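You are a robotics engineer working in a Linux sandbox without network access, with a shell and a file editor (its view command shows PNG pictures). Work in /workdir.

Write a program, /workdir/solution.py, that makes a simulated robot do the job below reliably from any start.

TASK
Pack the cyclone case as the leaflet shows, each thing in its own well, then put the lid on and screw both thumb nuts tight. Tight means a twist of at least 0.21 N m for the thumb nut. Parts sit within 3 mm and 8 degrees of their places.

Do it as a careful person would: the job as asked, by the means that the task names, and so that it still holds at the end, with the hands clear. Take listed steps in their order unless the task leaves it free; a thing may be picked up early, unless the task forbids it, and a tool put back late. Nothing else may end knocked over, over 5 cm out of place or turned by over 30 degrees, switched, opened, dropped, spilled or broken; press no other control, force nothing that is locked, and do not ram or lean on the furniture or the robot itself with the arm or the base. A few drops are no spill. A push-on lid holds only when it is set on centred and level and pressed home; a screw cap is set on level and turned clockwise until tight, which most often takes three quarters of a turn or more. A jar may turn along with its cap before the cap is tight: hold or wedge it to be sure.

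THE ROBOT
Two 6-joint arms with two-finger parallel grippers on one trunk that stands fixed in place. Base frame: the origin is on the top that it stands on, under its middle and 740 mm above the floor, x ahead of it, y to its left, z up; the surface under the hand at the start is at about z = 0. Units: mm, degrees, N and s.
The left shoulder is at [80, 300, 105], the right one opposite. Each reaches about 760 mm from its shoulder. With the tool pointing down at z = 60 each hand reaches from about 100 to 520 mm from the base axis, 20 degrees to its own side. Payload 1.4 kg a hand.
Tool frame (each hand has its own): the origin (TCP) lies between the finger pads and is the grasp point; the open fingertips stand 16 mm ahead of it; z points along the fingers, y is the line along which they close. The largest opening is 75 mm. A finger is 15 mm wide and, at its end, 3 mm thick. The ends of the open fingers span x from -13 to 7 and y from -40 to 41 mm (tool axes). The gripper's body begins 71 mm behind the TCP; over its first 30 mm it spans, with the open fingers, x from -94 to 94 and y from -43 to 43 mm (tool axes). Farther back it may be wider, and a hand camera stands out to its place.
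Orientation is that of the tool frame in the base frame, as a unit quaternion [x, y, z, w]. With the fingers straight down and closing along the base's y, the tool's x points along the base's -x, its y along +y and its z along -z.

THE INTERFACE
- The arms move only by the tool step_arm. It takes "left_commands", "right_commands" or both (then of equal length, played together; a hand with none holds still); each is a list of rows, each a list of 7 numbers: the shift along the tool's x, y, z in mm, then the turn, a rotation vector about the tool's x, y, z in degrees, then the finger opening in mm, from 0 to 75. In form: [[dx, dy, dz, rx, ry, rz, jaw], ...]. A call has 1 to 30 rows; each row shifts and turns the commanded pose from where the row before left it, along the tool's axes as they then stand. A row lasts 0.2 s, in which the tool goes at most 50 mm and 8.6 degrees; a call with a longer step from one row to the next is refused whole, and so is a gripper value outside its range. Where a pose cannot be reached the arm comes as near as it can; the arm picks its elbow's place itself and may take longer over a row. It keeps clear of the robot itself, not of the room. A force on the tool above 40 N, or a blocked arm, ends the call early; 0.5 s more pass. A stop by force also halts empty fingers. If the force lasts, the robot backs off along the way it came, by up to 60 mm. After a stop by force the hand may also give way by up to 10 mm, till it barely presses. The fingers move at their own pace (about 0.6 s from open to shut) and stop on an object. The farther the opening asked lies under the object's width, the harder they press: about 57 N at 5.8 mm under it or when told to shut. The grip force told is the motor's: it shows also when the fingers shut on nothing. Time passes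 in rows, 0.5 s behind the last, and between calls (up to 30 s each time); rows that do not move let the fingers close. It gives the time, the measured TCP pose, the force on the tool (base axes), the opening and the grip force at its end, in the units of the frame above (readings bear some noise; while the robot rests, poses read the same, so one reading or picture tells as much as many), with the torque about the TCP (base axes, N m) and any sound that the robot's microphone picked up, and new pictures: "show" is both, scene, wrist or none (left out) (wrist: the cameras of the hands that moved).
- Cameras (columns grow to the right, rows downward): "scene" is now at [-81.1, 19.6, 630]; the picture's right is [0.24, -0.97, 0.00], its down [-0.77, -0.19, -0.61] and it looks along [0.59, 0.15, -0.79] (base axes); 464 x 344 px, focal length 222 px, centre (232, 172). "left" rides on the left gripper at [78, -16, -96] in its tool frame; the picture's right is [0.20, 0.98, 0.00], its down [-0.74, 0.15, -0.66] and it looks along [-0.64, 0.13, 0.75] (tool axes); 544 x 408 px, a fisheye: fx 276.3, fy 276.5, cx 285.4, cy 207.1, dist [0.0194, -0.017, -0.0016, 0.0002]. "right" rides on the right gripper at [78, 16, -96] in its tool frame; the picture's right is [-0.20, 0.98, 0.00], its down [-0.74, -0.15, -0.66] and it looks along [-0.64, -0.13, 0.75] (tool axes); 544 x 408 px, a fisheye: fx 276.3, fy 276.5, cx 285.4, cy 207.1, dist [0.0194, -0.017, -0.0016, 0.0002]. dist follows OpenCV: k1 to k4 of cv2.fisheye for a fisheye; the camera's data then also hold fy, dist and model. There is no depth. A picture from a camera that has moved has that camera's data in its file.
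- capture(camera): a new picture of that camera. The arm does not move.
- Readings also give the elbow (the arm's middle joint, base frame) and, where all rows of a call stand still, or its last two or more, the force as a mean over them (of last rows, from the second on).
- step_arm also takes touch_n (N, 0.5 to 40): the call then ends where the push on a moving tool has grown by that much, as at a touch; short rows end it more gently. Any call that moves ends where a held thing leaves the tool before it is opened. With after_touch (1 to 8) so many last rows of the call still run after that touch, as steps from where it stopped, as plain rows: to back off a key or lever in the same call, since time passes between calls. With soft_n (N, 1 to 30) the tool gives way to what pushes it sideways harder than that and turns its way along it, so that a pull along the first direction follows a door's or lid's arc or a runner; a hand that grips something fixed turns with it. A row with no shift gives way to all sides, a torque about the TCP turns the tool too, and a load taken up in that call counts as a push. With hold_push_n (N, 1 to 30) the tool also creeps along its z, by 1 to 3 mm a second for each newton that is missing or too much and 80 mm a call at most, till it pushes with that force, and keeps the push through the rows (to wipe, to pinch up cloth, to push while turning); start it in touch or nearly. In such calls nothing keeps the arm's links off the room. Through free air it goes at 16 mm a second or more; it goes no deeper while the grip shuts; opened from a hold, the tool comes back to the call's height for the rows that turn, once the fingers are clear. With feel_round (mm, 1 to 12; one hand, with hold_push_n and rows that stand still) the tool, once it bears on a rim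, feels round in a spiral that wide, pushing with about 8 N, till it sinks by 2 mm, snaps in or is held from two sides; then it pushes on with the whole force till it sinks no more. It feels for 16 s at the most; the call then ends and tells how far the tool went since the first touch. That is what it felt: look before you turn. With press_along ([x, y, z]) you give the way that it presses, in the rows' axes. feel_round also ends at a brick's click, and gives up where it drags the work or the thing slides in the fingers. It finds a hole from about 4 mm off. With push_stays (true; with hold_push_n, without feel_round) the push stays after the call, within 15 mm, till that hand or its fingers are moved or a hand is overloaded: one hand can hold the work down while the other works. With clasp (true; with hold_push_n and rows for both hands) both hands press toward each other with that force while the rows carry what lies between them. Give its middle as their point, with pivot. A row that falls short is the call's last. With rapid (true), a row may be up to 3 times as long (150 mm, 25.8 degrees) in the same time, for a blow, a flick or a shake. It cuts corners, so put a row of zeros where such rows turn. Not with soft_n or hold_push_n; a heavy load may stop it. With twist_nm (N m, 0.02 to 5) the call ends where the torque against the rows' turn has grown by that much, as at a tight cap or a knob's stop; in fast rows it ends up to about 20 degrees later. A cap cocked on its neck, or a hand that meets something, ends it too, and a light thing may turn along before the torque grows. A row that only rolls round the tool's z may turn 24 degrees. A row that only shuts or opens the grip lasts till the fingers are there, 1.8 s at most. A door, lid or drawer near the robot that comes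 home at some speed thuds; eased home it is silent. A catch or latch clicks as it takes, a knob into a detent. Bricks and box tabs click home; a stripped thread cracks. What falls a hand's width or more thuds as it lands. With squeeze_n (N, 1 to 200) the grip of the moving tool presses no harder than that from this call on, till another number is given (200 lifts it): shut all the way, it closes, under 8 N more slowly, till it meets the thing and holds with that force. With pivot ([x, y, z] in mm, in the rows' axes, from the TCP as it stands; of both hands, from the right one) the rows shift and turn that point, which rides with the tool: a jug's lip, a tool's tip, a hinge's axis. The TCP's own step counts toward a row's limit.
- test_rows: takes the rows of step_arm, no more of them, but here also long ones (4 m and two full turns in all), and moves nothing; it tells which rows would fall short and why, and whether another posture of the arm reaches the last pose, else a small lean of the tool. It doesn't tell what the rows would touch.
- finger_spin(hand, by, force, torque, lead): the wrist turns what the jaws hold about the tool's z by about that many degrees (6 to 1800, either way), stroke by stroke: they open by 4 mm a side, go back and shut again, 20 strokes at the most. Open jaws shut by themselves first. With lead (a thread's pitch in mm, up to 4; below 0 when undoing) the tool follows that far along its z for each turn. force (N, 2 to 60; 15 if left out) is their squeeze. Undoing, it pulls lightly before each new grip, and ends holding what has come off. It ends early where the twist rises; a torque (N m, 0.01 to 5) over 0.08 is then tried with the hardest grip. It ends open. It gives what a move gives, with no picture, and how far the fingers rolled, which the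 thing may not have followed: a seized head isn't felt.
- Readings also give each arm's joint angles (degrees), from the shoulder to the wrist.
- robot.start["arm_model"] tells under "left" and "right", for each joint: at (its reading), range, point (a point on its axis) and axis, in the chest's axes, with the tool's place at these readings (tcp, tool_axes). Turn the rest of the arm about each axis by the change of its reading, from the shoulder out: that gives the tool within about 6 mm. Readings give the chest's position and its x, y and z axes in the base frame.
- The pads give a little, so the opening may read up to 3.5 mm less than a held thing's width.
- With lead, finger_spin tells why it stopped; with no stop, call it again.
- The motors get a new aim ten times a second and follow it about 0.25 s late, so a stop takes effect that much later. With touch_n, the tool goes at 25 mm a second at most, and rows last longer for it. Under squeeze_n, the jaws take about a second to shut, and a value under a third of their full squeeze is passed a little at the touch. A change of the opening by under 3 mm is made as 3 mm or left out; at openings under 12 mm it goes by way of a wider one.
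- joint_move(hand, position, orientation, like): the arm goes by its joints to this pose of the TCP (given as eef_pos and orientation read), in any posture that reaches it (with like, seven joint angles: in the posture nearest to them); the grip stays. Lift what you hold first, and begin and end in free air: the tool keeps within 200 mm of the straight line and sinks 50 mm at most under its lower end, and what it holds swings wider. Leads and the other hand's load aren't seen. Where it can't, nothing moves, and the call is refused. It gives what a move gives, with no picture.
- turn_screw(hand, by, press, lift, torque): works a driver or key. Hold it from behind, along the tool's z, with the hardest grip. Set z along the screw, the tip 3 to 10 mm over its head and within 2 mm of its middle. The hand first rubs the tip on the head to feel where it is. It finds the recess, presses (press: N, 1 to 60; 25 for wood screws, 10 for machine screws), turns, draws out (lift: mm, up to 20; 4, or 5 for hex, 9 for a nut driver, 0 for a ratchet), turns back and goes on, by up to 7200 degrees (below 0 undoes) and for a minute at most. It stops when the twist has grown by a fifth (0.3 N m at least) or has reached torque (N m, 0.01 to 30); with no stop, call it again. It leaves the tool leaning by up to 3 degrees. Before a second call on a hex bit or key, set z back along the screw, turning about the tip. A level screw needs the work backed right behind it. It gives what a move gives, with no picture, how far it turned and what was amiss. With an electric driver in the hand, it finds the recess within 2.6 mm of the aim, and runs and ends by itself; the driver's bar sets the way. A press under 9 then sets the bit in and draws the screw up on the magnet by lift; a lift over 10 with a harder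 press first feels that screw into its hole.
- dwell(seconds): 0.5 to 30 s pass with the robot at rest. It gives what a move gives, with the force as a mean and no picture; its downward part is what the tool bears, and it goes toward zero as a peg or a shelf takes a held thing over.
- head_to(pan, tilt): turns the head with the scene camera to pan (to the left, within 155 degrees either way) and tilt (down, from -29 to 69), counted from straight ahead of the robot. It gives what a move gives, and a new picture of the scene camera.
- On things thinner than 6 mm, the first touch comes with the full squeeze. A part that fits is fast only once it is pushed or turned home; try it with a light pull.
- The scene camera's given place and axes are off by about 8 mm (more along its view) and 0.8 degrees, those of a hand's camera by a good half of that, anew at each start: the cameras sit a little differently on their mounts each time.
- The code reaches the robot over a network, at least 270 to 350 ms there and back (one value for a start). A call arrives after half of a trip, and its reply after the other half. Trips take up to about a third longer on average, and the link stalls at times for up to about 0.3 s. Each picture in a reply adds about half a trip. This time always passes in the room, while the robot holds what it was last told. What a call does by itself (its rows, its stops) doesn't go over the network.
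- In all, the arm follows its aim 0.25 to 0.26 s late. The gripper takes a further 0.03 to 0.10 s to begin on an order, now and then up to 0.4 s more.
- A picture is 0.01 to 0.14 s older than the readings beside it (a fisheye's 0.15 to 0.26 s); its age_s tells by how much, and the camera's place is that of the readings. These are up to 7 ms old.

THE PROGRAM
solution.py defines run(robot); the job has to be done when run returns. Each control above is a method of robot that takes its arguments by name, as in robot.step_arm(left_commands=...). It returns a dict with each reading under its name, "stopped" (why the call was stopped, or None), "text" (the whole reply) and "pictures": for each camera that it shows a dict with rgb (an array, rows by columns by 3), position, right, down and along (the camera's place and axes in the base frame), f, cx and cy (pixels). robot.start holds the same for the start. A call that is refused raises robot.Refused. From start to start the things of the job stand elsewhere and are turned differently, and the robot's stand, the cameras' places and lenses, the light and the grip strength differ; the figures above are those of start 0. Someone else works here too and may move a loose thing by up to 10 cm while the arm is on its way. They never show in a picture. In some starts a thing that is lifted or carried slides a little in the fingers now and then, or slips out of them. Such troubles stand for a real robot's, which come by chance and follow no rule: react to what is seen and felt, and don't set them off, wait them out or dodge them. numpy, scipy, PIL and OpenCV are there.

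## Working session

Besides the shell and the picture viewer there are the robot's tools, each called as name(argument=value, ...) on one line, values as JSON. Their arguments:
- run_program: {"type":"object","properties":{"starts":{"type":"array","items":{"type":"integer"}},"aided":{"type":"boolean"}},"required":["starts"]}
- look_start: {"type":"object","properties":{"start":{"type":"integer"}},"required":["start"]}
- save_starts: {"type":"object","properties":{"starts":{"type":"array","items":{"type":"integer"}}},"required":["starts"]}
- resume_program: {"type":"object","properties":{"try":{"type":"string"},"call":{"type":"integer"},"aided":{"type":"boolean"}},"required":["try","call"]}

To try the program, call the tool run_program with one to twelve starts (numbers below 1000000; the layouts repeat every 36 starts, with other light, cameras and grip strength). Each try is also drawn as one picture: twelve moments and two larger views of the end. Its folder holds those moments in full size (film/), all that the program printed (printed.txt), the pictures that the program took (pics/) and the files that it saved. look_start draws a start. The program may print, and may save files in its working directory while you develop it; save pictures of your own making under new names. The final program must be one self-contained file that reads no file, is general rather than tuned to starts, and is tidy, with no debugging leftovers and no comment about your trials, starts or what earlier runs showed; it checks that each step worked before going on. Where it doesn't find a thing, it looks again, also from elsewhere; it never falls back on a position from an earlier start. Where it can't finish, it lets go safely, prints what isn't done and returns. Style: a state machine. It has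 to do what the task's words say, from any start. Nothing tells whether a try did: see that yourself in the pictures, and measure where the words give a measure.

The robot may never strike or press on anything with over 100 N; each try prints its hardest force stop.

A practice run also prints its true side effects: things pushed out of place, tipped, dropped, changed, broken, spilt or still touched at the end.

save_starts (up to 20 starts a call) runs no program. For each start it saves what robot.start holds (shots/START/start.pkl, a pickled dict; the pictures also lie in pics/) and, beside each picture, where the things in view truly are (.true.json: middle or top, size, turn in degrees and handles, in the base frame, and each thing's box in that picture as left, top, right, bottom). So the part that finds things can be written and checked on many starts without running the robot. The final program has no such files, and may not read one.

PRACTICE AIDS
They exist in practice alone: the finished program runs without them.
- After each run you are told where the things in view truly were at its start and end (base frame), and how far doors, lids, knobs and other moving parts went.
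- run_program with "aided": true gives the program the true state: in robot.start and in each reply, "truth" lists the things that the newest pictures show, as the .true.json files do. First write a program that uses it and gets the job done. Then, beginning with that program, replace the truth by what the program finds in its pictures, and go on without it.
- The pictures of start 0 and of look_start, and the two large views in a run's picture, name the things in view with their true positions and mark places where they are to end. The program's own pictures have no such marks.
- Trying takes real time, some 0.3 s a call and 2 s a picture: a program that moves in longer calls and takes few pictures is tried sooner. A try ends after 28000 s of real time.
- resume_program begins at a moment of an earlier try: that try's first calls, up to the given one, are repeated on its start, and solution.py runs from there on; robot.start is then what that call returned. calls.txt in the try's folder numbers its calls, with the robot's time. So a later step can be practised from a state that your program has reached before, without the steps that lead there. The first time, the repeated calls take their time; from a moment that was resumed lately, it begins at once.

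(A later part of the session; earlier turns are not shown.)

```bash
cd /workdir && cat src/b_zkit.py src/d_plan.py
```

```text
# ---------------------------------------------------------------- the kit
# A thing's frame lies under its middle, x along its length, its front toward -y.

FLOOR, TRAY, FOAM, LID, STUD_X, STUD_TOP = 12.0, 33.0, 40.0, 55.0, 122.0, 102.0
PLAY_IN_WELL = 0.72
TORCH_AXIS = shift(z=14.5) @ turn(1, 90)
SHAPES = {
    "battery": Shape(lathe([(0, 15.6), (0.9, 16.5), (40.8, 16.5)], "navy"),
                     lathe([(40.8, 16.5), (58, 16.5)], "yellow"),
                     lathe([(58, 16.5), (58.8, 16.3)], "steel")),
    "tube": Shape(lathe([(0, 11), (1, 12), (21.6, 12)], "teal"),
                  lathe([(21.6, 12), (52.7, 12)], "white"),
                  lathe([(52.7, 12), (66, 12)], "teal")),
    "flask": Shape(lathe([(0, 13.1), (0.9, 14), (14.5, 14)], "black"),
                   lathe([(14.5, 14), (36.2, 14)], "white"),
                   lathe([(36.2, 14), (42.5, 14), (50.8, 8.4)], "brown"),
                   lathe([(50.8, 8.4), (65, 8.4)], "white")),
    "candle": Shape(lathe([(0, 13.8), (1.2, 15), (56.5, 15)], "wax")),
    "bandage": Shape(lathe([(0, 16.2), (1.8, 18), (16, 18)], "pink"),
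                     lathe([(16, 18), (38, 18)], "white"),
                     lathe([(38, 18), (52.4, 18)], "pink")),
    "radio": Shape(rounded(47.7, 13.5, 62, 3.6, 1.7, "green"),
                   block(pm(37.8), pm(1.1, 5.7), (62, 64), "steel", bulky=False),
                   block((6, 43), (-13.55, -13.5), (37.2, 54.5), "wax", bulky=False)),
    "torch": Shape(lathe([(-50, 14.5), (-36.3, 14.5)], "black", TORCH_AXIS),
                   lathe([(-36.3, 12.5), (17.8, 12.5)], "yellow", TORCH_AXIS),
                   lathe([(17.8, 12.5), (25.9, 14.5), (49.8, 14.5)], "black", TORCH_AXIS, top="steel")),
    "tin": Shape(rounded(51, 12, 60, 12.5, 0.3, "gold"),
                 block(pm(43), pm(12.05), pm(23, 30), "red", bulky=False)),
    "matchbox": Shape(block(pm(18.5), pm(8), (0, 53.8), "blue", [(X, "brown"), (-X, "brown")])),
    "nut": Shape(lathe([(0, 8.5), (6.6, 8.5)], "black"),
                 lathe([(6.6, 14.6), (7.7, 15.7), (20.9, 15.7), (22, 14.6)], "black")),
    "lid": Shape(block(pm(140), pm(100), (0, LID), "orange"),
                 block(pm(44.5), pm(6.5), (75.5, 84.6), "black"),
                 *[block(pm(6.5, x), pm(6.5), (LID, 75.5), "black") for x in pm(38)],
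                 block(pm(85), (-73.7, -39.3), (LID, LID + 0.05), "white", bulky=False),
                 *[lathe([(LID, 5.3), (LID + 0.05, 5.3)], "black", shift(x), sides=12, bulky=False) for x in pm(STUD_X)]),
    "leaflet": Shape(Solid(apply(shift(y=-97) @ turn(0, -30), block(pm(212), (0, 2), (2, 305), None).points), "print")),
}

# The leaflet's steps: kind, place in the case, and the height of its foot where it starts to fit.
Seat = namedtuple("Seat", "kind x y z mouth")
STEPS = [[Seat("battery", x, 71, FLOOR, FOAM) for x in (-112, -68, -24, 20)],
         [Seat("flask", 107, 71, FLOOR, FOAM), Seat("tube", 63, 71, FLOOR, FOAM)],
         [Seat("torch", 56, 21, 27, FOAM), Seat("radio", -58, 21, FLOOR, FOAM)],
         [Seat("tin", x, -25, FLOOR, FOAM) for x in pm(56)],
         [Seat("candle", x, -71, FLOOR, FOAM) for x in (-107, -60, -13)],
         [Seat("bandage", 102, -71, FLOOR, FOAM), Seat("matchbox", 43, -71, FLOOR, FOAM)],
         [Seat("lid", 0, 0, TRAY, STUD_TOP - LID + 3)],
         [Seat("nut", x, 0, STUD_TOP - 7, STUD_TOP) for x in pm(STUD_X)]]
SEATS = [seat for step in STEPS for seat in step]
WELLS = [seat for seat in SEATS if seat.mouth == FOAM]
WELL_KINDS = [seat.kind for seat in WELLS]

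# period: the turn after which a thing looks the same (0 if round); telltales: the paints to look for;
# squeeze: the grip force; holds: x, z and width of the places to grip.
Kind = namedtuple("Kind", "count period telltales squeeze holds")
KINDS = {
    "case": Kind(1, 360, ["foam", "orange"], 0, ()),
    "leaflet": Kind(1, 360, ["print"], 0, ()),
    "lid": Kind(1, 360, ["orange"], 55, [(0, 75, 13)]),
    "battery": Kind(4, 0, ["navy", "yellow"], 40, [(0, 49, 33)]),
    "flask": Kind(1, 0, ["brown", "black", "white"], 35, [(0, 59, 17)]),
    "tube": Kind(1, 0, ["teal"], 30, [(0, 53, 24)]),
    "torch": Kind(1, 360, ["yellow"], 40, [(0, 19, 25), (-15, 19, 25)]),
    "radio": Kind(1, 360, ["green"], 45, [(0, 49, 28), (-20, 49, 28), (20, 49, 28)]),
    "tin": Kind(2, 180, ["gold", "red"], 45, [(0, 49, 24), (-20, 49, 24), (20, 49, 24)]),
    "candle": Kind(3, 0, ["wax"], 30, [(0, 47, 30)]),
    "bandage": Kind(1, 0, ["pink"], 20, [(0, 45, 36)]),
    "matchbox": Kind(1, 180, ["blue"], 20, [(0, 45, 16)]),
    "nut": Kind(2, 0, ["black"], 40, [(0, 16, 32)]),
}


def well(seat):
    """The dark opening of a seat's well in the foam."""
    half = {"radio": (48, 14), "torch": (50, 15)}.get(seat.kind, SHAPES[seat.kind].high[:2]) + np.full(2, PLAY_IN_WELL)
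    if KINDS[seat.kind].period:
        return block(pm(half[0], seat.x), pm(half[1], seat.y), (FOAM, FOAM + 0.05), "well", bulky=False)
    return lathe([(FOAM, half[0]), (FOAM + 0.05, half[0])], "well", shift(seat.x, seat.y), bulky=False)


SHAPES["case"] = Shape(
    Solid([(x, y, z) for z, cut in ((0, 4.6), (4.6, 0), (TRAY, 0)) for x in pm(140 - cut) for y in pm(100 - cut)], "orange"),
    block(pm(135.3), pm(95.3), (TRAY, FOAM), "foam"),
    *map(well, WELLS),
    *[lathe([(low, r), (high, r)], "steel", shift(x), sides=12)
      for x in pm(STUD_X) for low, high, r in ((FOAM, 83, 5.3), (83, STUD_TOP, 3.9))])
LEAFLET_BULK = Shape(Solid([(x, y, z) for x in pm(212) for y, z in ((-98, 0), (55, 267), (62, 267), (110, 0))], None))
LEAFLET_PLACE = shift(y=270)


def rests(kind):
    """The ways in which a thing can lie still with its middle over the origin; upright comes first."""
    shape = SHAPES[kind]
    turns = [EYE]
    if kind not in ("case", "leaflet", "lid", "torch"):
        turns += [turn(1, 90)] if KINDS[kind].period == 0 else [turn(0, 90), turn(0, -90), turn(1, 90), turn(1, -90)]
    poses = [T @ shift(z=-shape.middle[2]) for T in turns]
    return [shift(z=-apply(T, shape.box)[:, 2].min()) @ T for T in poses]


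# ---------------------------------------------------------------- the robot's body

def finger(side):
    """A finger in the tool frame, shut; side is the sign of y on which it stands."""
    tip, kink, root = (np.array([(8.2, 0, z), (8.2, front, z), (x, 0, z_back), (x, back, z_back)]) * (1, side, 1)
                       for z, front, x, z_back, back in ((13.5, 2.8, -4.2, 14.2, 2.8), (-11.8, 7, -23.5, -11.8, 3.8),
                                                         (-53.9, 24.5, -54.5, -53.9, 12)))
    return Shape(Solid([*tip, *kink], "finger"), Solid([*kink, *root], "finger"),
                 block((-85, 10), (-2 * side, 29 * side), (-75, -51.9), None))


FINGERS = [finger(side) for side in (-1, 1)]
MOUNT = {hand: np.array([[0.2028 * s, -0.7385, -0.6431, 78.2], [0.9792, 0.153 * s, 0.1332 * s, -15.8 * s],
                         [0, -0.6567, 0.7541, -96.1], [0, 0, 0, 1]]) for hand, s in zip(HANDS, (1, -1))}
GRIPPER = Shape(block((-98, 12), pm(56), (-105, -58), None), lathe([(-215, 42), (-100, 42)], None, shift(-44), sides=8))
STALK = {hand: Shape(Solid([*apply(MOUNT[hand], block(pm(17), pm(17), (-32, -1), None).points),
                            *block((-20, -10), pm(9), (-135, -110), None).points], None)) for hand in HANDS}
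UPPER_ARM = Shape(block(pm(48), pm(50), (-45, UPPER + 48), None))
FOREARM = Shape(Solid([(x, y, z) for x, zs in ((-48, (-48, 85)), (60, (-10, 100)), (290, (15, 105)))
                       for y in pm(50) for z in zs], None))
WRIST_BLOCK = Shape(block((-42, 112), pm(48), (-40, 82), None))
FOOT = Shape(block(pm(42), pm(105), (0, 12), None), lathe([(0, 52), (130, 60)], None, sides=8))
POLE_FOOT = Shape(lathe([(0, 55), (45, 55)], None, sides=12))
POLE = Shape(*POLE_FOOT.solids, lathe([(0, 28), (560, 28)], None, sides=8))


# ---------------------------------------------------------------- planning

# A station is a way for a hand to be at a thing: the thing's pose, the tool's pose in the thing's frame,
# the opening of the fingers, how far the hand can rise straight, and the shift to its standoff.
Station = namedtuple("Station", "cost hand pose hold opening rise lift")
# A plan is a pick and where it leads: to a seat or, without one, to a pose on the table.
# For a nut on its stud it has a stroke instead: the clockwise angles from the pick between which the hand turns.
Plan = namedtuple("Plan", "cost body pick seat goal stroke", defaults=[None])
Holds = namedtuple("Holds", "pose width pitch")
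# Flat things that lie awkwardly far away are gripped askew, and the shutting fingers turn or tip them by these angles.
MISFITS = [(0, 0), *((skew, 0) for skew in (-15, 15, -30, 30, -42, 42)), *((0, tip) for tip in (-20, 20, -32, 32)),
           *((skew, tip) for skew in pm(25) for tip in pm(25))]


def holds_of(kind):
    """The ways to hold a kind; with a positive pitch the fingers point away from the camera."""
    flips = (0, 180) if KINDS[kind].period == 360 else (0,)
    pitches = (*range(-70, 0, 10), 0, 5, 10, *range(15, 71, 5))
    table = [(shift(x, 0, z) @ turn(2, flip) @ turn(1, 180 - pitch) @ shift(z=-PAD), width, pitch)
             for x, z, width in KINDS[kind].holds for flip in flips for pitch in pitches]
    return Holds(*map(np.array, zip(*table)))


def seat_pose(world, seat):
    return world.case.pose() @ shift(seat.x, seat.y, seat.z)


def reachable(world, hand, tools):
    """Joint angles for tool poses, and how far their readings stay from the limits."""
    q = inverse(hand, tools)
    return q, slack(q - world.state.x[world.joints[hand].slot])


def leaning(world, hand, tools):
    """The same, but the tool leans outward where the wrist can't bend far enough."""
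    limit = HIGH[3] - 3 + world.state.x[world.joints[hand].slot][3]
    for _ in range(4):
        q = np.nan_to_num(inverse(hand, tools))
        about = shift(*np.moveaxis(place(tools), -1, 0)) @ turn(2, q[..., 0])
        tools = about @ turn(1, -0.7 * np.clip(q[..., 3] - limit, 0, 15)) @ inv(about) @ tools
    return reachable(world, hand, tools)


def stations(world, hand, body, pose, holds, seat=None, picking=False, without=()):
    """For each hold on a body at a pose: the best station of a hand, or None."""
    spins = np.arange(0, 360, KINDS[body.kind].period or 10)
    misfits = np.array(MISFITS[:1 if body.round or not picking else 7 if body.kind == "lid" else None])
    misfit, spin, hold = (a.ravel() for a in np.meshgrid(np.arange(len(misfits)), spins, np.arange(len(holds.pose))))
    poses = pose @ turn(2, spin)
    level = abs((poses @ holds.pose[hold])[:, 2, 1]) < 0.15
    about, (skew, tip) = shift(*place(holds.pose[hold] @ shift(z=PAD)).T), misfits[misfit].T
    halfway, poses = (poses @ about @ turn(2, share * skew) @ turn(0, share * tip) @ inv(about) for share in (0.5, 1))
    tools = shift(z=3.0 * (pose[2, 2] < 0.5)) @ poses @ holds.pose[hold]
    q, spare = reachable(world, hand, tools)
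    i = np.flatnonzero((spare > 1.5) & level & (tools[:, 2, 2] < -0.3))

    needed = seat.mouth - seat.z + 10 if seat else 12
    up = max(95 - apply(pose, body.shape.box)[:, 2].min(), needed + 60 * (body.kind == "lid" and seat is not None), needed + 20)
    back = unit((BASE[hand] - place(pose)) * (1, 1, 0))
    rises = np.array([r for r in (70, 45, 30) if up > r > needed] + [needed])
    lifts = np.array([back * b + Z * (up - less) for b, less in ((0, 0), (20, 0), (40, 10), (70, 20))[:2 if seat else 4]])
    risen = reachable(world, hand, shift(z=rises)[:, None] @ tools[i])[1] > 1
    stood = leaning(world, hand, shift(*lifts.T)[:, None] @ tools[i])[1] > 1
    good = stood.any(0) & risen[-1]
    i, rise, lift = i[good], rises[risen.argmax(0)][good], lifts[stood.argmax(0)][good]
    best = [None] * len(holds.pose)
    if not len(i):
        return best
    tools, q, hold, halfway, poses, skew = tools[i], q[i], hold[i], halfway[i], poses[i], np.hypot(skew, 1.2 * tip)[i]

    bare = Room(world, hand, (body, *without))
    room = Room(world, hand, (body, *without), [(body.shape, pose)] * picking)
    openings = np.minimum(holds.width[hold] + skew * 0.8 + np.array([8, 14, 22] if picking else [8])[:, None], 75)
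    fingers = np.array([room.fingers(shift(z=4.0 * (not picking)) @ tools, opening) for opening in openings])
    opening = openings[fingers.argmax(0), np.arange(len(i))]
    clear = np.minimum(fingers.max(0), room.rest(q))
    k = np.flatnonzero((clear > 0) & ((skew > 0) | (not picking and not seat)))
    for swept in (halfway, poses) if len(k) else ():
        clear[k] = np.minimum(clear[k], bare.gaps(apply(swept[k], CLOUDS[body.kind]), bare.parts + bare.foot))
    k = np.flatnonzero((clear > 0) & (norm(lift[:, :2]) > 0) & (rise < 70) & (not seat))
    for share in (0.4, 1.0) if len(k) else ():
        way = shift(*(lift[k] * share + Z * rise[k, None] * (1 - share)).T)
        clear[k] = np.min([clear[k], room.fingers(way @ tools[k], opening[k]),
                           np.nan_to_num(room.rest(leaning(world, hand, way @ tools[k])[0]), nan=-1),
                           bare.around(apply(way @ poses[k], CLOUDS[body.kind]))], 0)

    pitch = holds.pitch[hold]
    cost = 30 / (np.clip(clear, 0, 12) + 0.5) + np.maximum(0, 8 - spare[i]) / 2 + np.maximum(0, 45 - rise) / 15
    cost += np.maximum(0, -35 - q[:, 2]) / 5 + skew / 4 + abs(pitch) / 15 + abs(place(holds.pose[hold] @ shift(z=PAD))[:, 0]) / 12
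    if seat:
        cost += np.maximum(0, pitch - 30) / 3 + np.maximum(0, -pitch) / 6
    for k in np.argsort(-cost):
        if clear[k] > 1:
            best[hold[k]] = Station(cost[k], hand, poses[k], inv(poses[k]) @ tools[k], opening[k], rise[k], lift[k])
    return best


def either_hand(world, *args, **options):
    """The stations of both hands, and their costs."""
    found = [s for hand in HANDS for s in stations(world, hand, *args, **options)]
    return found, np.array([s.cost if s else np.inf for s in found])


def free_spots(world, body, shun=(), count=7):
    """Roomy places on the table, between the arms' feet and the big things, which are known to stand on it."""
    known = np.vstack([apply(b.pose(), b.shape.box)[:, :2] for b in world.present("case", "lid", "leaflet") if b.status != "held"]
                      + [BASE[hand][:2] for hand in HANDS])
    spots = np.stack(np.meshgrid(np.arange(80, 600, 20), np.arange(-500, 561, 20), 10), -1).reshape(-1, 3)
    planes = ConvexHull(known).equations
    spots = spots[((spots[:, :2] @ planes[:, :2].T + planes[:, 2]).max(1) < 0) & (apply(inv(world.case.pose()), spots)[:, 1] < 130)]
    room = Room(world, "left", [body])
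    gap = np.min([shape.distance(apply(inv(pose), spots)) for shape, pose in room.parts + room.foot], 0) - body.shape.high[1]
    reach = np.array([norm((spots - BASE[hand])[:, :2]) for hand in HANDS])
    merit = np.minimum(gap, 75) - np.maximum(0, reach.max(0) - 440) / 5 - np.maximum(0, 200 - reach.min(0)) / 2
    merit[np.any([gap < 14, *(norm(spots - point) < 150 for point in shun)], 0)] = -np.inf
    chosen = []
    while len(chosen) < count and np.isfinite(merit.max()):
        chosen.append(spots[merit.argmax()] * (1, 1, 0))
        merit[norm(spots - spots[merit.argmax()]) < 70] = -np.inf
    return chosen


def plan_relay(world, body, picks, first, last, shun=()):
    """The cheapest plan that sets a body on the table; first and last are the costs of its holds now and at its seat."""
    holds = holds_of(body.kind)
    useful = np.flatnonzero(np.isfinite(np.minimum(first, last)).reshape(2, -1).any(0))
    both, holds = np.r_[useful, useful + len(holds.pose)], Holds(*(column[useful] for column in holds))
    best = Plan(np.inf, body, None, None, None)
    for spot in free_spots(world, body, shun):
        for yaw in range(0, KINDS[body.kind].period or 1, 30):
            pose = shift(*spot) @ turn(2, yaw)
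            middle = either_hand(world, body, pose, holds)[1]
            k = np.argmin(first[both] + middle)
            cost = first[both][k] + middle[k] + min(np.min(middle + last[both]), 80) + 6
            if cost < best.cost:
                best = Plan(cost, body, picks[both[k]], None, pose)
        if best.cost < first.min() + min(last.min(), 80) + 22:
            break
    return best


def plan_step(world, bodies, seats, doubt):
    """The next move toward filling one of the seats, or None; doubt makes the choice of a grip vary."""
    plans, relays = [Plan(np.inf, None, None, None, None)], []
    for body in bodies:
        holds = holds_of(body.kind)
        picks, first = either_hand(world, body, body.pose(), holds, picking=True)
        first += RANDOM.uniform(0, 5 * doubt[body], len(first)) + 5 * doubt[body]
        for seat in seats if np.isfinite(first.min()) else ():
            if seat.kind == body.kind:
                last = either_hand(world, body, seat_pose(world, seat), holds, seat)[1]
                k = np.argmin(first + last)
                plans.append(Plan(first[k] + last[k], body, picks[k], seat, None))
                relays.append((first.min() + last.min() + 14, body, picks, first, last))
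    if relays:
        bound, *relay = min(relays, key=lambda r: r[0])
        if bound < min(plan.cost for plan in plans):
            plans.append(plan_relay(world, *relay))
    best = min(plans, key=lambda plan: plan.cost)
    return best if np.isfinite(best.cost) else plan_clearing(world, bodies, seats)


def plan_screwing(world, body, seat):
    """The hand and hold that give a nut on its stud the longest stroke, or None."""
    holds, angles, plans = holds_of("nut"), np.arange(-230, 231, 10), []
    holds = Holds(*(column[abs(holds.pitch) <= 30] for column in holds))
    for pick in filter(None, either_hand(world, body, seat_pose(world, seat) @ shift(z=-4), holds, picking=True)[0]):
        tools, room = pick.pose @ turn(2, -angles) @ pick.hold, Room(world, pick.hand, [body])
        q, spare = reachable(world, pick.hand, tools)
        free = (spare > 3) & (np.minimum(room.rest(np.nan_to_num(q)), room.fingers(tools, pick.opening)) > 3)
        first = angles[~free & (angles < 0)].max(initial=angles[0]) + 10
        last = min(angles[~free & (angles > 0)].min(initial=angles[-1]) - 10, first + 190)
        if last - first >= 40:
            plans.append(Plan(pick.cost + 3000 / (last - first), body, pick, seat, None, (first, last)))
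    return min(plans, key=lambda plan: plan.cost, default=None)


def plan_clearing(world, bodies, seats):
    """A move that takes away a thing which keeps the hands from a body or a seat, or None."""
    loose = [b for b in world.present() if b.status == "loose" and b.kind not in ("case", "leaflet", "lid")]
    jobs = [(body, body.pose(), {"picking": True}) for body in bodies]
    jobs += [(body, seat_pose(world, seat), {"seat": seat}) for seat in seats for body in bodies if body.kind == seat.kind]
    for body, pose, options in jobs:
        def possible(without):
            return np.isfinite(either_hand(world, body, pose, holds_of(body.kind), without=without, **options)[1].min())

        near = sorted((b for b in loose if b is not body), key=lambda b: norm(b.middle() - place(pose)))[:5]
        if possible([]) or not possible(near):
            continue
        for other in sorted(near, key=lambda b: not possible([b])):
            picks, first = either_hand(world, other, other.pose(), holds_of(other.kind), picking=True)
            plan = plan_relay(world, other, picks, first, np.ones(len(first)), [place(pose)]) if np.isfinite(first.min()) else None
            if plan and np.isfinite(plan.cost):
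                return plan
    return None
```

```bash
cd /workdir && cat src/c_vision.py | head -400
```

```text
# ---------------------------------------------------------------- pictures

STRIDE = 3
SIGHT = 280.0
RANDOM = np.random.default_rng(0)


def climb(score, dims, rounds=6, count=100):
    """The best of a brood of vectors that starts as standard normal draws, and its score."""
    brood = np.vstack([np.zeros(dims), RANDOM.normal(size=(3 * count, dims))])
    for _ in range(rounds):
        scores = score(brood)
        elite = brood[np.argsort(-scores)[:count // 8]]
        a, b, c = elite[RANDOM.integers(len(elite), size=(3, count))]
        brood = np.vstack([elite, a + 0.6 * (b - c) + RANDOM.normal(0, 0.02, a.shape)])
    return brood[0], scores.max()


class Lens:
    """A camera's projection and the colour that the table has in it."""

    def __init__(self, picture):
        self.height, self.width = picture["rgb"].shape[:2]
        self.focal = np.array([picture["f"], picture.get("fy", picture["f"])])
        self.centre = np.array([picture["cx"], picture["cy"]])
        self.angles = np.linspace(0, 1.55, 800)
        self.radii = np.tan(self.angles)
        if "dist" in picture:
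            self.radii = self.angles * np.polyval([*picture["dist"][::-1], 1], self.angles ** 2)
        cells = np.stack(np.meshgrid(np.arange(1, self.width + 1, STRIDE), np.arange(1, self.height + 1, STRIDE)), -1)
        self.rows, self.columns = cells.shape[:2]
        self.cells = cells.reshape(-1, 2)
        self.grid = self.rays(self.cells)
        self.white = None

    def pixels(self, points):
        out = np.hypot(points[..., 0], points[..., 1]) + 1e-9
        scale = np.interp(np.arctan2(out, points[..., 2]), self.angles, self.radii) / out
        return points[..., :2] * scale[..., None] * self.focal + self.centre

    def rays(self, pixels):
        flat = (pixels - self.centre) / self.focal
        angle = np.interp(norm(flat), self.radii, self.angles)[..., None]
        return np.concatenate([unit(flat) * np.sin(angle), np.cos(angle)], -1)

    def inside(self, pixels, margin=0):
        u, v = pixels[..., 0], pixels[..., 1]
        return ((u >= margin) & (u <= self.width - 1 - margin) & (v >= margin) & (v <= self.height - 1 - margin)
                & ((u - self.centre[0]) ** 2 + (v - self.centre[1]) ** 2 < (292 - margin) ** 2))

    def index(self, pixels):
        """Flat pixel and cell numbers."""
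        u = np.clip(pixels[..., 0] + 0.5, 0, self.width - 1).astype(int)
        v = np.clip(pixels[..., 1] + 0.5, 0, self.height - 1).astype(int)
        return v * self.width + u, v // STRIDE * self.columns + u // STRIDE

    def balance(self, rgb):
        """Takes the table's colour from the commonest light, greenish shade of a picture."""
        rgb = rgb[::2, ::2].reshape(-1, 3) + 1.0
        tint = np.log(rgb[:, [0, 2]] / rgb[:, [1]])
        green = (tint[:, 0] < -0.02) & (tint[:, 0] > -0.6) & (abs(tint[:, 1] + 0.08) < 0.25) & (rgb[:, 1] > 60)
        if green.mean() > 0.05:
            near = norm(tint - np.median(tint[green], 0)) < 0.06
            self.white = np.median(rgb[green & near], 0) if (green & near).any() else self.white


class View:
    """One picture, with the log-likelihood of every paint at each of its pixels."""

    def __init__(self, lens, picture, mount):
        self.lens, self.mount = lens, mount
        self.rgb = cv2.GaussianBlur(np.float32(picture["rgb"]), (0, 0), 0.7)
        if lens.white is None:
            lens.balance(self.rgb)
        white = np.float32(TABLE_RGB if lens.white is None else lens.white)
        colour = np.log(self.rgb.reshape(-1, 3) / white + np.float32(0.08)).T
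        terms = np.vstack([colour, colour[[0, 1, 2, 0, 0, 1]] * colour[[0, 1, 2, 1, 2, 2]]])
        self.like = np.zeros((UNKNOWN + 1, colour.shape[1]), np.float32)
        for row, (mean, triangle, stray) in zip(self.like, COLOURS.values()):
            mean, root = np.array(mean), np.zeros((3, 3))
            root[np.tril_indices(3)] = triangle
            k = np.linalg.inv(root @ root.T)
            weights = np.float32([*(k @ mean), *(-np.diag(k) / 2), -k[0, 1], -k[0, 2], -k[1, 2]])
            level = (np.log(np.linalg.det(k)) - mean @ k @ mean) / 2 - 2
            np.maximum(weights @ terms + np.float32(level), np.float32(np.log(stray)), out=row)

    @property
    def camera(self):
        return self.mount.pose()

    def gain(self, paint, other, pixel):
        """How much better one paint explains the pixels than another."""
        return np.clip(self.like[paint, pixel] - self.like[other, pixel], -4, 4)

    def match(self, shape, poses, behind, density=1):
        """Summed gain and visible area (px) of a shape at some poses."""
        points, normals, paints, area = shape.skin(density * int(60 + min(shape.radius ** 2 / 15, 900)))
        poses = inv(self.camera) @ poses
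        points = apply(poses, points)
        far = norm(points)
        facing = -np.sum(points * (normals @ np.swapaxes(poses[..., :3, :3], -1, -2)), -1)
        pixels = self.lens.pixels(points)
        pixel, cell = self.lens.index(pixels)
        depth, paint = behind
        shown = (facing > 0) & self.lens.inside(pixels) & (far < depth[cell] + 3)
        weight = shown * facing / far ** 3 * area * self.lens.focal.prod()
        return np.sum(weight * self.gain(paints, paint[cell], pixel), -1), weight.sum(-1)

    def find_edges(self, pixels, normals, paints, reach):
        """Offsets along the normals to the steps between two paints; NaN where there is none."""
        steps = np.arange(-reach - 2, reach + 2.1, 0.5)
        lines = np.float32(pixels[:, None] + normals[:, None] * steps[:, None])
        aside = np.float32(normals[:, None, ::-1] * (1, -1))
        profile = sum(cv2.remap(self.rgb, lines + k * aside, None, cv2.INTER_LINEAR) for k in (-1, 0, 1)) / 3
        slope = norm(profile[:, 4:] - profile[:, :-4]) / 2
        side = np.clip(self.gain(paints[:, :1], paints[:, 1:], self.lens.index(lines)[0]), -2, 2)
        contrast = side[:, :-8] - side[:, 8:]
        left, peak, right = slope[:, 1:-3], slope[:, 2:-2], slope[:, 3:-1]
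        merit = np.log(peak + 1e-3) + 0.5 * contrast - (steps[4:-4] / reach) ** 2
        merit[(peak < left) | (peak <= right) | (peak < 2.5) | (contrast < 0.7)] = -np.inf
        best = np.arange(len(merit)), merit.argmax(1)
        fine = (right - left)[best] / np.maximum((2 * peak - left - right)[best], 1e-6) / 4
        return np.where(np.isfinite(merit[best]), steps[4:-4][best[1]] + fine, np.nan)

    def marks(self, parts, count, reach):
        """For the first so many parts: points on their visible edges, the normals, and where the picture has them."""
        lens, camera = self.lens, self.camera
        owner, local, points, ahead = [], [], [], []
        for k, (shape, pose) in enumerate(parts[:count]):
            T = inv(camera) @ pose
            p, along = shape.outline(place(inv(T)), np.clip(shape.radius / norm(place(T)) / 7, 3 / lens.focal[0], 6 / lens.focal[0]))
            owner, local = owner + [np.full(len(p), k)], local + [p]
            points, ahead = points + [apply(T, p)], ahead + [apply(T, p + 0.1 * along)]
        owner, local, points, ahead = (np.concatenate(a) for a in (owner, local, points, ahead))
        pixels = lens.pixels(points)
        normals = unit(lens.pixels(ahead) - pixels)[:, ::-1] * (1, -1)
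        i = np.flatnonzero(lens.inside(pixels, reach + 4))
        probes = pixels[i, None] + normals[i, None] * np.array([-2.5, -1, 0, 1, 2.5])[:, None]
        depth, paint = (a.reshape(-1, 5) for a in front(cast(parts, camera, lens.rays(probes).reshape(-1, 3))))
        clean = ((depth[:, 2] > norm(points[i]) - 0.5) & (paint[:, 1] != paint[:, 3])
                 & (paint[:, 0] == paint[:, 1]) & (paint[:, 3] == paint[:, 4]))
        i, paint = i[clean], paint[clean]
        offsets = self.find_edges(pixels[i], normals[i], paint[:, [1, 3]], reach) if len(i) else np.zeros(0)
        found = pixels[i] + normals[i] * offsets[:, None]
        return [(local[i][own], normals[i][own], found[own]) for k in range(count) for own in [owner[i] == k]]

    def tug(self, camera, pose, marks, reach):
        """Stiffness and force with which the marks draw a thing, and how many of them agree with it."""
        local, normals, found = (a[np.isfinite(marks[2][:, 0])] for a in marks)
        points = apply(pose, local)
        pixels = self.lens.pixels(apply(inv(camera), points + np.vstack([np.zeros(3), 0.01 * np.eye(3)])[:, None]))
        miss = np.sum((found - pixels[0]) * normals, 1)
        slope = np.sum((pixels[1:] - pixels[0]) * normals, 2).T / 0.01
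        wrench = np.hstack([np.cross(points, slope), slope])
        weight = 1 / (1 + (miss / (0.3 * reach)) ** 2) / (0.5 ** 2 * max(1, len(miss) / 40))
        return wrench.T * weight @ wrench, wrench.T @ (weight * miss), np.exp(-miss ** 2 / 2).sum()

    def rate(self, shape, pose, others, behind):
        camera = self.camera
        marks = self.marks([(shape, pose), *others], 1, 2)[0]
        return Fit(pose, *self.match(shape, pose, behind, 3), self.tug(camera, pose, marks, 2)[2], len(marks[0]))

    def search(self, shape, pivot, pose, sigma, behind):
        """The pose, loose about a pivot, at which a shape's paints explain most."""
        free, offset = np.flatnonzero(sigma > 0.5), inv(pivot) @ pose

        def poses(z):
            v = np.zeros(z.shape[:-1] + (6,))
            v[..., free] = z * sigma[free]
            return pivot @ twist(v) @ offset

        z, gain = climb(lambda z: self.match(shape, poses(z), behind)[0], len(free), 2 + len(free), 24 * len(free))
        return poses(z), gain

    def settle(self, shape, pivot, pose, sigma, others):
        """The pose, loose about a pivot, at which a shape's edges fit best."""
        camera, offset, v = self.camera, inv(pivot) @ pose, np.zeros(6)
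        spring = 1 / (sigma + 1e-3) ** 2
        for reach in (5, 3):
            marks = self.marks([(shape, pose), *others], 1, reach)[0]
            for _ in range(3):
                stiffness, force, _ = self.tug(camera, pose, marks, reach)
                screws = adjoint(pivot @ twist(v))
                v += np.linalg.solve(screws.T @ stiffness @ screws + np.diag(spring), screws.T @ force - spring * v)
                pose = pivot @ twist(v) @ offset
        return pose


class Fit(namedtuple("Fit", "pose gain area support marks")):
    """How a thing at a pose agrees with a picture: by colour over its area, and by edges at its marks."""

    @property
    def merit(self):
        return self.gain / 60 + self.support - 0.4 * self.marks

    @property
    def good(self):
        colour, edges = self.gain / max(self.area, 1), self.support / max(self.marks, 1)
        return self.support > 7 and colour > 0.3 and edges > 0.4 and colour + 4 * edges > 3.4


def cast(parts, camera, rays):
    """Depth and paint that each (shape, pose) shows along camera rays; the table comes last."""
    depth = np.full((len(parts) + 1, len(rays)), np.inf, np.float32)
    paint = np.full(depth.shape, TABLE, np.uint8)
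    for k, (shape, pose) in enumerate(parts):
        T = inv(pose) @ camera
        i = rays_near(apply(inv(T), shape.middle[None])[0], shape.radius, np.zeros(3), rays)
        if len(i):
            depth[k, i], paint[k, i] = shape.hit(place(T), rays[i] @ T[:3, :3].T)
    depth[-1] = (camera[2, 3] + 5) / np.maximum(-rays @ camera[2, :3], 1e-3)
    return depth, paint


def front(layers, without=None):
    """Depth and paint of the nearest layer."""
    depth, paint = layers if without is None else (np.delete(a, without, 0) for a in layers)
    nearest = depth.argmin(0), np.arange(depth.shape[1])
    return depth[nearest], paint[nearest]


# ---------------------------------------------------------------- the filter
# Six unknowns belong to each frame: a rotation vector and a shift, or an arm's joint errors.

JOINT_ERROR = np.full(6, 2.0)
SAG = np.array([0.4, 0.4, 0.4, 1.3, 1.3, 1.3])
MOUNT_ERROR = np.array([0.5, 0.5, 0.5, 3.5, 3.5, 3.5])
HEAD_ERROR = np.array([0.8, 0.8, 0.8, 6.0, 6.0, 10.0])
FLAT = np.array([0.05, 0.05, 8.0, 7.0, 7.0, 0.1])
ASKEW = np.array([10.0, 10.0, 8.0, 7.0, 7.0, 9.0])
SLID = np.array([0.4, 10.0, 0.4, 4.0, 0.2, 4.0])
SEATED = np.array([1.0, 1.0, 0.5, 0.4, 0.4, 0.3])
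NUDGE = np.array([0.0, 0.0, 0.1, 0.3, 0.3, 0.0])
PAD = 6.0
FIXED = np.full(6, 0.01)
READING = np.array([0.06, 0.06, 0.06, 0.05, 0.05, 0.05])


def slop_of(kind, slop):
    """A nut's outline hardly tells its tilt, so that isn't left loose."""
    return np.minimum(slop, (1, 1, 99, 99, 99, 99)) if kind == "nut" else slop


def adjoint(T):
    """Maps a twist in the frame T to spin (radians) and shift at the origin of the base frame."""
    spin = np.radians(T[:3, :3])
    return np.block([[spin, np.zeros((3, 3))], [np.cross(place(T), spin.T).T, T[:3, :3]]])


class Filter:
    def __init__(self):
        self.x, self.cov = np.zeros(0), np.zeros((0, 0))

    def new_slot(self):
        self.x, self.cov = np.pad(self.x, (0, 6)), np.pad(self.cov, (0, 6))
        return slice(len(self.x) - 6, len(self.x))

    def fade(self, slot, keep, sigma):
        """Keeps a share of what is known about a slot and makes up the rest with noise."""
        self.x[slot] *= keep
        self.cov[slot] *= keep
        self.cov[:, slot] *= keep
        self.blur(slot, np.sqrt(1 - keep ** 2) * sigma)

    def blur(self, slot, sigma):
        self.cov[slot, slot] += np.diag(np.square(sigma))

    def measure(self, rows, misses, noise):
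        """Takes in that rows @ (change of the unknowns) should come to the misses; noise is a covariance's root."""
        gain = np.linalg.solve(rows @ self.cov @ rows.T + noise @ noise.T, rows @ self.cov).T
        self.x += gain @ misses
        self.cov -= gain @ rows @ self.cov


class Frame:
    """The pose parent @ anchor @ (twist of the unknowns) @ offset."""

    def __init__(self, state, parent, anchor, sigma):
        self.state, self.slot = state, state.new_slot()
        self.parent, self.anchor, self.offset = parent, anchor, EYE
        state.blur(self.slot, sigma)

    def pivot(self):
        return (self.parent.pose() if self.parent else EYE) @ self.anchor @ twist(self.state.x[self.slot])

    def pose(self):
        return self.pivot() @ self.offset

    def screws(self):
        """How the frame moves with each unknown of the filter."""
        screws = self.parent.screws() if self.parent else np.zeros((6, len(self.state.x)))
        screws[:, self.slot] = adjoint(self.pivot())
        return screws

    def put(self, parent, pivot, pose, sigma):
        """Starts anew at a pose, loose about the pivot's axes."""
        self.parent, self.offset = parent, inv(pivot) @ pose
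        self.anchor = inv(parent.pose()) @ pivot if parent else pivot
        self.state.fade(self.slot, 0.0, sigma)

    def hand_over(self, parent, pivot):
        """Rides with another parent from now on, and keeps what is known of its pose."""
        change = np.eye(len(self.state.x))
        change[self.slot] = np.linalg.solve(adjoint(pivot), self.screws() - (parent.screws() if parent else 0))
        cov = change @ self.state.cov @ change.T
        self.put(parent, pivot, self.pose(), FIXED)
        self.state.cov = cov


class Joints(Frame):
    """An arm's flange, from its joint readings and their errors."""

    def __init__(self, state, hand):
        super().__init__(state, None, EYE, JOINT_ERROR)
        self.hand, self.read = hand, np.zeros(6)

    def angles(self):
        return self.read + self.state.x[self.slot]

    def pose(self):
        return forward(self.hand, self.angles())

    def screws(self):
        screws = np.zeros((6, len(self.state.x)))
        pose, slope = slopes(self.hand, self.angles())
        screws[:, self.slot] = adjoint(pose) @ slope
        return screws


class Body(Frame):
    """A thing that has been seen; it is loose, held, packed, or lost from sight."""

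    def __init__(self, state, kind):
        super().__init__(state, None, EYE, FLAT)
        self.kind, self.shape, self.round = kind, SHAPES[kind], KINDS[kind].period == 0
        self.status, self.slop, self.facing, self.sightings, self.fit = "lost", FLAT, 0.0, 0, None

    def middle(self):
        return apply(self.pose(), self.shape.middle[None])[0]

    def lay(self, pose, slop=FLAT):
        """Starts anew at a pose; slop tells in which ways it may lie otherwise."""
        self.status, self.slop = "loose", slop_of(self.kind, slop) * (1, 1, not self.round or pose[2, 2] < 0.9, 1, 1, 1)
        self.put(None, shift(*apply(pose, self.shape.middle[None])[0]), pose, self.slop)


class Finger:
    def __init__(self, tool, side):
        self.tool, self.side, self.width = tool, side, 75.0
        self.kind, self.status, self.shape, self.screws = "finger", "finger", FINGERS[side > 0], tool.screws

    def pose(self):
        return self.tool.pose() @ shift(y=self.side * self.width / 2)


# ---------------------------------------------------------------- the scene

# What rides with a camera shows the same errors in each picture, so it counts for less.
TRUST = {"held": 0.5, "finger": 0.5, "leaflet": 0.2}
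UNSEEN_HEIGHT = 85.0


class World:
    """What is known of the things, arms and cameras; it learns from readings and pictures."""

    def __init__(self, start):
        self.state, self.bodies = Filter(), []
        self.joints = {hand: Joints(self.state, hand) for hand in HANDS}
        self.tool = {hand: Frame(self.state, self.joints[hand], EYE, SAG) for hand in HANDS}
        self.camera = {hand: Frame(self.state, self.tool[hand], MOUNT[hand], MOUNT_ERROR) for hand in HANDS}
        self.camera["scene"] = Frame(self.state, None, EYE, HEAD_ERROR)
        self.fingers = {hand: [Finger(self.tool[hand], side) for side in (-1, 1)] for hand in HANDS}
        self.unsighted, self.floor = set(HANDS), UNSEEN_HEIGHT
        self.lens = {name: Lens(picture) for name, picture in start["pictures"].items()}
        self.read(start)

    def read(self, reply):
        for hand in HANDS:
            pose, slope = slopes(hand, joints_of(reply, hand))
            miss = untwist(inv(pose) @ tool_of(reply, hand)) / READING
            slope = slope / READING[:, None]
            angles = joints_of(reply, hand) + np.linalg.solve(slope.T @ slope + np.eye(6) / 0.05 ** 2, slope.T @ miss)
            self.state.fade(self.tool[hand].slot, np.exp(-norm(angles - self.joints[hand].read) / 40), SAG)
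            self.joints[hand].read = angles
            for finger in self.fingers[hand]:
                finger.width = reply[hand + "_width"]

    def present(self, *kinds):
        return [b for b in self.bodies if b.status != "lost" and (not kinds or b.kind in kinds)]

    @property
    def case(self):
        return next(b for b in self.bodies if b.kind == "case")

    def shape_of(self, kind):
        return next((b.shape for b in self.bodies if b.kind == kind), SHAPES[kind])

    def pack(self, body, pose):
        """Makes a body a part of the case, at a pose in it."""
        body.put(self.case, self.case.pose() @ pose, self.case.pose() @ pose, FIXED)
```

```bash
cd /workdir && sed -n 401,700p src/c_vision.py
```

```text
        body.status = "packed"
        self.shape_case()

    def unpack(self, body):
        body.status = "lost"
        self.shape_case()

    def shape_case(self):
        packed = [b for b in self.bodies if b.status == "packed"]
        covered = WELL_KINDS * any(b.kind == "lid" for b in packed)
        self.case.shape = Shape(*SHAPES["case"].solids,
                                *(solid.moved(b.anchor) for b in packed if b.kind not in covered for solid in b.shape.solids))

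    def add(self, kind, pose, slop=FLAT):
        """Lays a thing of this kind at a pose: the nearest lost one, or a new one."""
        lost = [b for b in self.bodies if b.kind == kind and b.status == "lost"]
        body = min(lost, key=lambda b: norm(place(b.pose()) - place(pose))) if lost else Body(self.state, kind)
        if not lost:
            self.bodies.append(body)
        body.lay(pose, slop)
        body.facing, body.sightings = 0.0, 1
        return body

    def grasp(self, hand, body):
        """The fingers have shut on a body, which centres and squares it between them."""
        pivot, pose = self.tool[hand].pose() @ shift(z=PAD), body.pose()
        across = unit(np.cross(pivot[:3, 1], pose[:3, 2]))
        pivot[:3, :3] = np.c_[across, pivot[:3, 1], np.cross(across, pivot[:3, 1])]
        centre = apply(inv(pose), place(pivot)[None]) * (not body.round, 0, 1)
        body.hand_over(self.tool[hand], pivot)
        body.status, body.slop = "held", slop_of(body.kind, SLID)
        self.state.blur(body.slot, np.array([3, 0.7, 0 if body.round else 5, 0.5, 5, 0.3]))
        poses = body.anchor @ twist(np.vstack([np.zeros(6), 0.01 * np.eye(6)])) @ body.offset
        misses = np.c_[apply(poses, centre)[:, 0, 1], np.degrees(poses[:, 1, [2, 0]]) * (1, not body.round)]
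        rows = np.zeros((3, len(self.state.x)))
        rows[:, body.slot] = (misses[1:] - misses[0]).T / 0.01
        self.state.measure(rows, -misses[0], np.diag([0.4, 0.5, 0.5]))

    def touch(self, body, base, height):
        """A body's foot rests at a height on another body."""
        foot = place(body.pose())
        row = np.r_[np.cross(foot, Z), Z] @ (body.screws() - base.screws())
        self.state.measure(row[None], np.array([height - (foot - place(base.pose()))[2]]), np.array([[1.0]]))

    def arm_parts(self, hand, parked=False):
        upper, fore, wrist, tool = links(hand, PARK[hand] if parked else self.joints[hand].angles())
        return [(UPPER_ARM, upper), (FOREARM, fore), (WRIST_BLOCK, wrist), (GRIPPER, tool), (STALK[hand], tool)]

    def scenery(self, name, first=None):
        """The bodies to compare with a camera's picture, and all parts that it may show, those first."""
        bodies = [b for b in self.present() if b.status != "packed"] + self.fingers.get(name, [])
        first = bodies if first is None else first
        parts = [(b.shape, b.pose()) for b in first + [b for b in bodies if b not in first]]
        parts += [(POLE_FOOT if name == "scene" else POLE, EYE)]
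        for hand in HANDS:
            parts += [(FOOT, shift(*BASE[hand][:2]))] + self.arm_parts(hand)[:4 if hand == name else 5]
            parts += [(f.shape, f.pose()) for f in self.fingers[hand] if hand != name]
        return first, parts

    def render(self, name):
        bodies, parts = self.scenery(name)
        return bodies, parts, cast(parts, self.camera[name].pose(), self.lens[name].grid)

    def observe(self, name, picture, kinds=(), fallen=()):
        """Learns from a picture; looks in it for new things of some kinds, and for fallen ones."""
        camera = self.camera[name]
        view = View(self.lens[name], picture, camera)
        if name == "scene":
            camera.anchor = shift(*picture["position"])
            camera.anchor[:3, :3] = np.array([picture["right"], picture["down"], picture["along"]]).T
        if name in self.unsighted:
            self.sight_fingers(name, view)
        pull = self.align(name, view, "loose")
        for body in self.review(name, view, [b for b in self.present() if b.parent is camera.parent and b.status == "held"]):
            pull[body.slot] = 0
        self.refine(name, view, None, pull)
        loose = [b for b in self.present() if b.status == "loose" and b.kind != "leaflet"]
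        changed = self.review(name, view, loose)
        changed += self.detect(name, view, sorted({*kinds, *(b.kind for b in loose if b.status == "lost")}), fallen)
        if changed:
            self.refine(name, view, changed, 0)
        return view

    def sight_fingers(self, name, view):
        """Learns how a hand's camera sits, if both fingers stand out clearly."""
        before = self.state.x.copy(), self.state.cov.copy()
        self.unsighted.remove(name)
        self.refine(name, view, self.fingers[name], self.align(name, view, "finger"))
        fingers, parts = self.scenery(name, self.fingers[name])
        if any(view.tug(view.camera, finger.pose(), marks, 2)[2] <= 0.65 * max(len(marks[0]), 20)
               for finger, marks in zip(fingers, view.marks(parts, 2, 2))):
            self.state.x, self.state.cov = before
            self.unsighted.add(name)

    def align(self, name, view, status):
        """Shifts the camera till the paints of some bodies fall on their colours; gives the change."""
        lens, camera, pull = view.lens, self.camera[name], np.zeros(len(self.state.x))
        for _ in range(3):
            bodies, _, layers = self.render(name)
            depth, paint = front(layers)
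            still = [k for k, b in enumerate(bodies) if b.status == status and b.kind != "leaflet"]
            owner = layers[0].argmin(0)
            shown = np.isin(owner, still) & lens.inside(lens.cells)
            if shown.sum() < 30:
                break
            pose = camera.pose()
            shares = np.bincount(owner[shown], minlength=len(bodies))
            screws = sum(bodies[k].screws() * shares[k] / shown.sum() for k in still if shares[k]) - camera.screws()
            screws = np.linalg.solve(adjoint(pose), screws)
            root = np.linalg.cholesky(screws @ self.state.cov @ screws.T + 1e-6 * np.eye(6)) * 1.3
            points = lens.grid[shown] * depth[shown, None]
            flow = (lens.pixels(apply(twist(root.T * 0.01), points)) - lens.cells[shown]) / 0.01
            spread = np.sqrt(np.mean(np.sum(flow ** 2, (0, 2))))
            if spread < 1.5:
                break
            flat = paint.reshape(lens.rows, lens.columns)
            band = cv2.morphologyEx(flat, cv2.MORPH_GRADIENT, np.ones((3, 3)), iterations=int(2 + spread / 2)).ravel()
            chosen = RANDOM.permutation(np.flatnonzero(band[shown]))[:700]
            cells, paints, flow = lens.cells[shown][chosen], paint[shown][chosen], flow[:, chosen]
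            clear = (owner == len(layers[0]) - 1) | np.isin(owner, still)

            def score(z):
                pixels = cells + np.tensordot(z, flow, 1)
                pixel, cell = lens.index(pixels)
                return np.sum(view.gain(paints, TABLE, pixel) * clear[cell] * lens.inside(pixels), 1) / 8 - np.sum(z * z, 1)

            z = climb(score, 6, 9, int(np.clip(12 * spread, 80, 300)))[0]
            change = self.state.cov @ screws.T @ np.linalg.solve(root.T, z) * 1.3 ** 2
            self.state.x += change
            pull += change
            if np.abs(np.tensordot(z, flow, 1)).max() < 12:
                break
        return pull

    def review(self, name, view, chosen):
        """Follows things that have shifted or face the other way, and drops those that are gone; lists the first."""
        if not chosen:
            return []
        bodies, parts, layers = self.render(name)
        changed = []
        for k, body in enumerate(bodies):
            if body not in chosen:
                continue
            body.fit, whole = None, np.isfinite(layers[0][k]).sum() * STRIDE ** 2
            if whole < 200:
                continue
            behind, others = front(layers, k), parts[:k] + parts[k + 1:]
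            old = best = view.rate(body.shape, body.pose(), others, behind)
            if old.area < max(200, 0.25 * whole):
                continue
            pivot = body.pivot() if body.status == "held" else shift(*body.middle())
            for scale, enough in ((0, 1.0 if body.status == "held" else 0.7), (1, 0.7), (2.5, 0.5)):
                if best.good and best.support >= enough * best.marks:
                    break
                pose = view.search(body.shape, pivot, old.pose, scale * body.slop, behind)[0] if scale else old.pose
                new = view.rate(body.shape, view.settle(body.shape, pivot, pose, body.slop, others), others, behind)
                swing = between(new.pose[:3, 2], old.pose[:3, 2]) / body.slop[:2].max()
                if new.good and new.merit > max(best.merit, old.merit + 3 + 0.15 * old.marks + swing ** 2 / 4):
                    best = new
            if KINDS[body.kind].period == 360 and body.status == "loose" and body.facing < 60 and best.pose[2, 2] > 0.9:
                pose = view.search(body.shape, pivot, best.pose @ turn(2, 180), body.slop / 2, behind)[0]
                new = view.rate(body.shape, view.settle(body.shape, pivot, pose, body.slop, others), others, behind)
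                body.facing += best.merit - new.merit
                best, body.facing = new if body.facing < 0 else best, abs(body.facing)
            body.fit, body.sightings = best, body.sightings + best.good
            if best is not old:
                body.put(body.parent, pivot, best.pose, body.slop)
                changed.append(body)
            elif old.gain < -0.3 * old.area and old.support < 0.35 * old.marks and body.status != "held":
                body.status = "lost"
        return changed

    def guesses(self, view, kind, fallen, behind, count=2400):
        """Poses that bring a spot of a kind's telltale paints on a like pixel which nothing known explains."""
        lens, camera, shape = view.lens, view.camera, self.shape_of(kind)
        points, normals, paints, _ = shape.skin(400)
        rays, pixel = lens.grid @ camera[:3, :3].T, lens.index(lens.cells)[0]
        sight = SIGHT + 5 * shape.radius
        usable = lens.inside(lens.cells) & (camera[2, 3] - shape.high[2] < -rays[:, 2] * sight)
        lies = np.array(rests(kind)[:None if fallen else 1])
        grounds = [0.0] + [z for seat in WELLS if seat.kind == kind and fallen for z in (0.0, FOAM, seat.z)]
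        found = [np.zeros((0, 4, 4))]
        for paint in (PAINT[name] for name in KINDS[kind].telltales):
            odd = np.flatnonzero(usable & (view.gain(paint, behind[1], pixel) > 2) & (view.like[paint, pixel] > -1))
            if len(odd) > 5 and paint in paints:
                n = min(count, 30 * len(odd)) * (1 + 3 * fallen)
                cell, sample = RANDOM.choice(odd, n), RANDOM.choice(np.flatnonzero(paints == paint), n)
                ground = RANDOM.choice(grounds, n)
                poses = shift(z=ground) @ turn(2, RANDOM.uniform(0, 360, n)) @ lies[RANDOM.integers(len(lies), size=n)]
                spot = apply(poses, points[sample, None])[:, 0]
                far = (camera[2, 3] - spot[:, 2]) / np.maximum(-rays[cell, 2], 1e-3)
                poses[:, :3, 3] += place(camera) + rays[cell] * far[:, None] - spot
                facing = np.einsum("nij,nj,ni->n", poses[:, :3, :3], normals[sample], rays[cell]) < 0
                on_case = np.any([b.shape.distance(apply(inv(b.pose()), place(poses) * (1, 1, 0.1))) < 10
                                  for b in self.present("case")] + [np.zeros(n, bool)], 0)
                found.append(poses[facing & (far > 0) & (far < np.minimum(behind[0][cell] + 10, sight)) & (on_case == (ground > 0))])
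        return np.vstack(found)

    def candidates(self, view, kind, fallen, behind):
        """The distinct poses at which a kind's paints explain most, each with its slop."""
        shape, period = self.shape_of(kind), KINDS[kind].period
        poses = self.guesses(view, kind, fallen, behind)
        if not len(poses):
            return
        gain = np.array([1, 1.5]) @ np.hstack([view.match(shape, part, behind) for part in np.array_split(poses, 1 + len(poses) // 300)])
        middles = apply(poses, shape.middle[None])[:, 0]
        for _ in range(KINDS[kind].count + 3 + 3 * fallen):
            k = gain.argmax()
            if gain[k] < 300:
                return
            pivot, slop = shift(*middles[k]), slop_of(kind, ASKEW if apply(poses[k], shape.box)[:, 2].min() > 1 else FLAT)
            sigma = np.r_[slop[:2], 15.0 * (period > 0 or poses[k, 2, 2] < 0.9), np.full(2, shape.radius / 5), slop[5]]
            pose, merit = view.search(shape, pivot, poses[k], sigma, behind)
            middle = apply(pose, shape.middle[None])[0]
            if merit > 0:
                yield pose, slop
            if merit > 0 and period == 360:
                yield view.search(shape, shift(*middle), pose @ turn(2, 180), sigma / 2, behind)[0], slop
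            alike = (between(poses[:, :3, 2], pose[:3, 2]) < 50) & (norm(middles - middle) < 0.7 * shape.radius)
            gain[alike & ((merit > 0) | (norm(middles - middles[k]) < 0.3 * shape.radius))] = gain[k] = 0

    def detect(self, name, view, kinds, fallen):
        """Adds the things that explain the most of what is still unexplained, best first; lists them."""
        if not kinds:
            return []
        _, parts, layers = self.render(name)
        behind = front(layers)
        open_view = np.full(len(behind[0]), np.inf), behind[1]
        fits, added = [], []
        for kind in kinds:
            shape = self.shape_of(kind)
            for pose, slop in self.candidates(view, kind, kind in fallen, behind):
                pose = view.settle(shape, shift(*apply(pose, shape.middle[None])[0]), pose, slop, parts)
                fits.append((view.rate(shape, pose, parts, behind), kind, slop))
        for fit, kind, slop in sorted(fits, key=lambda f: -f[0].merit):
            shape = self.shape_of(kind)
            fit = view.rate(shape, fit.pose, parts, behind) if added and fit.good else fit
            middle = apply(fit.pose, shape.middle[None])
            if (fit.good and fit.area > max(300, 0.45 * view.match(shape, fit.pose, open_view)[1])
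                    and view.lens.inside(view.lens.pixels(apply(inv(view.camera), middle)), 5)[0]
                    and min(other.distance(apply(inv(pose), middle))[0] for other, pose in parts) > -4
                    and len(self.present(kind)) < KINDS[kind].count + 2 * (shape.radius < 100)):
                added.append(self.add(kind, fit.pose, slop))
                added[-1].fit = fit
                _, parts, layers = self.render(name)
                behind = front(layers)
        return added

    def find_leaflet(self, name, view):
        """Looks for the leaflet, which stands behind the case."""
        _, parts, layers = self.render(name)
        shape, pose = SHAPES["leaflet"], self.case.pose() @ LEAFLET_PLACE
        slop = np.array([0.05, 0.05, 2.0, 20.0, 20.0, 0.1])
        for _ in range(2):
            pose = view.settle(shape, pose, view.search(shape, pose, pose, slop, front(layers))[0], slop, parts)
            slop = slop / 2
        self.add("leaflet", pose)

    def refine(self, name, view, bodies, pull):
        """Fits the edges of some bodies, or all, by an iterated Kalman update from a state pulled off its prior."""
        state, prior = self.state, self.state.x - pull
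        for reach in (6, 3, 2):
            bodies, parts = self.scenery(name, bodies)
            if not bodies:
                return
            shown = [(b, m) for b, m in zip(bodies, view.marks(parts, len(bodies), reach))
                     if len(m[0]) and not (b.status == "finger" and name in self.unsighted)]
            for _ in range(2):
                info, push = np.zeros(state.cov.shape), np.zeros(len(prior))
                camera, moves = view.camera, view.mount.screws()
                for body, marks in shown:
                    stiffness, force, _ = view.tug(camera, body.pose(), marks, reach)
                    trust = TRUST.get(body.status, TRUST.get(body.kind, 1.0))
                    screws = (body.screws() - moves) * trust
                    info += screws.T @ stiffness @ screws
                    push += screws.T @ force * trust
                system = np.eye(len(prior)) + state.cov @ info
                state.x = prior + np.linalg.solve(system, state.cov @ (push + info @ (state.x - prior)))
        cov = np.linalg.solve(system, state.cov)
        state.cov = (cov + cov.T) / 2
```

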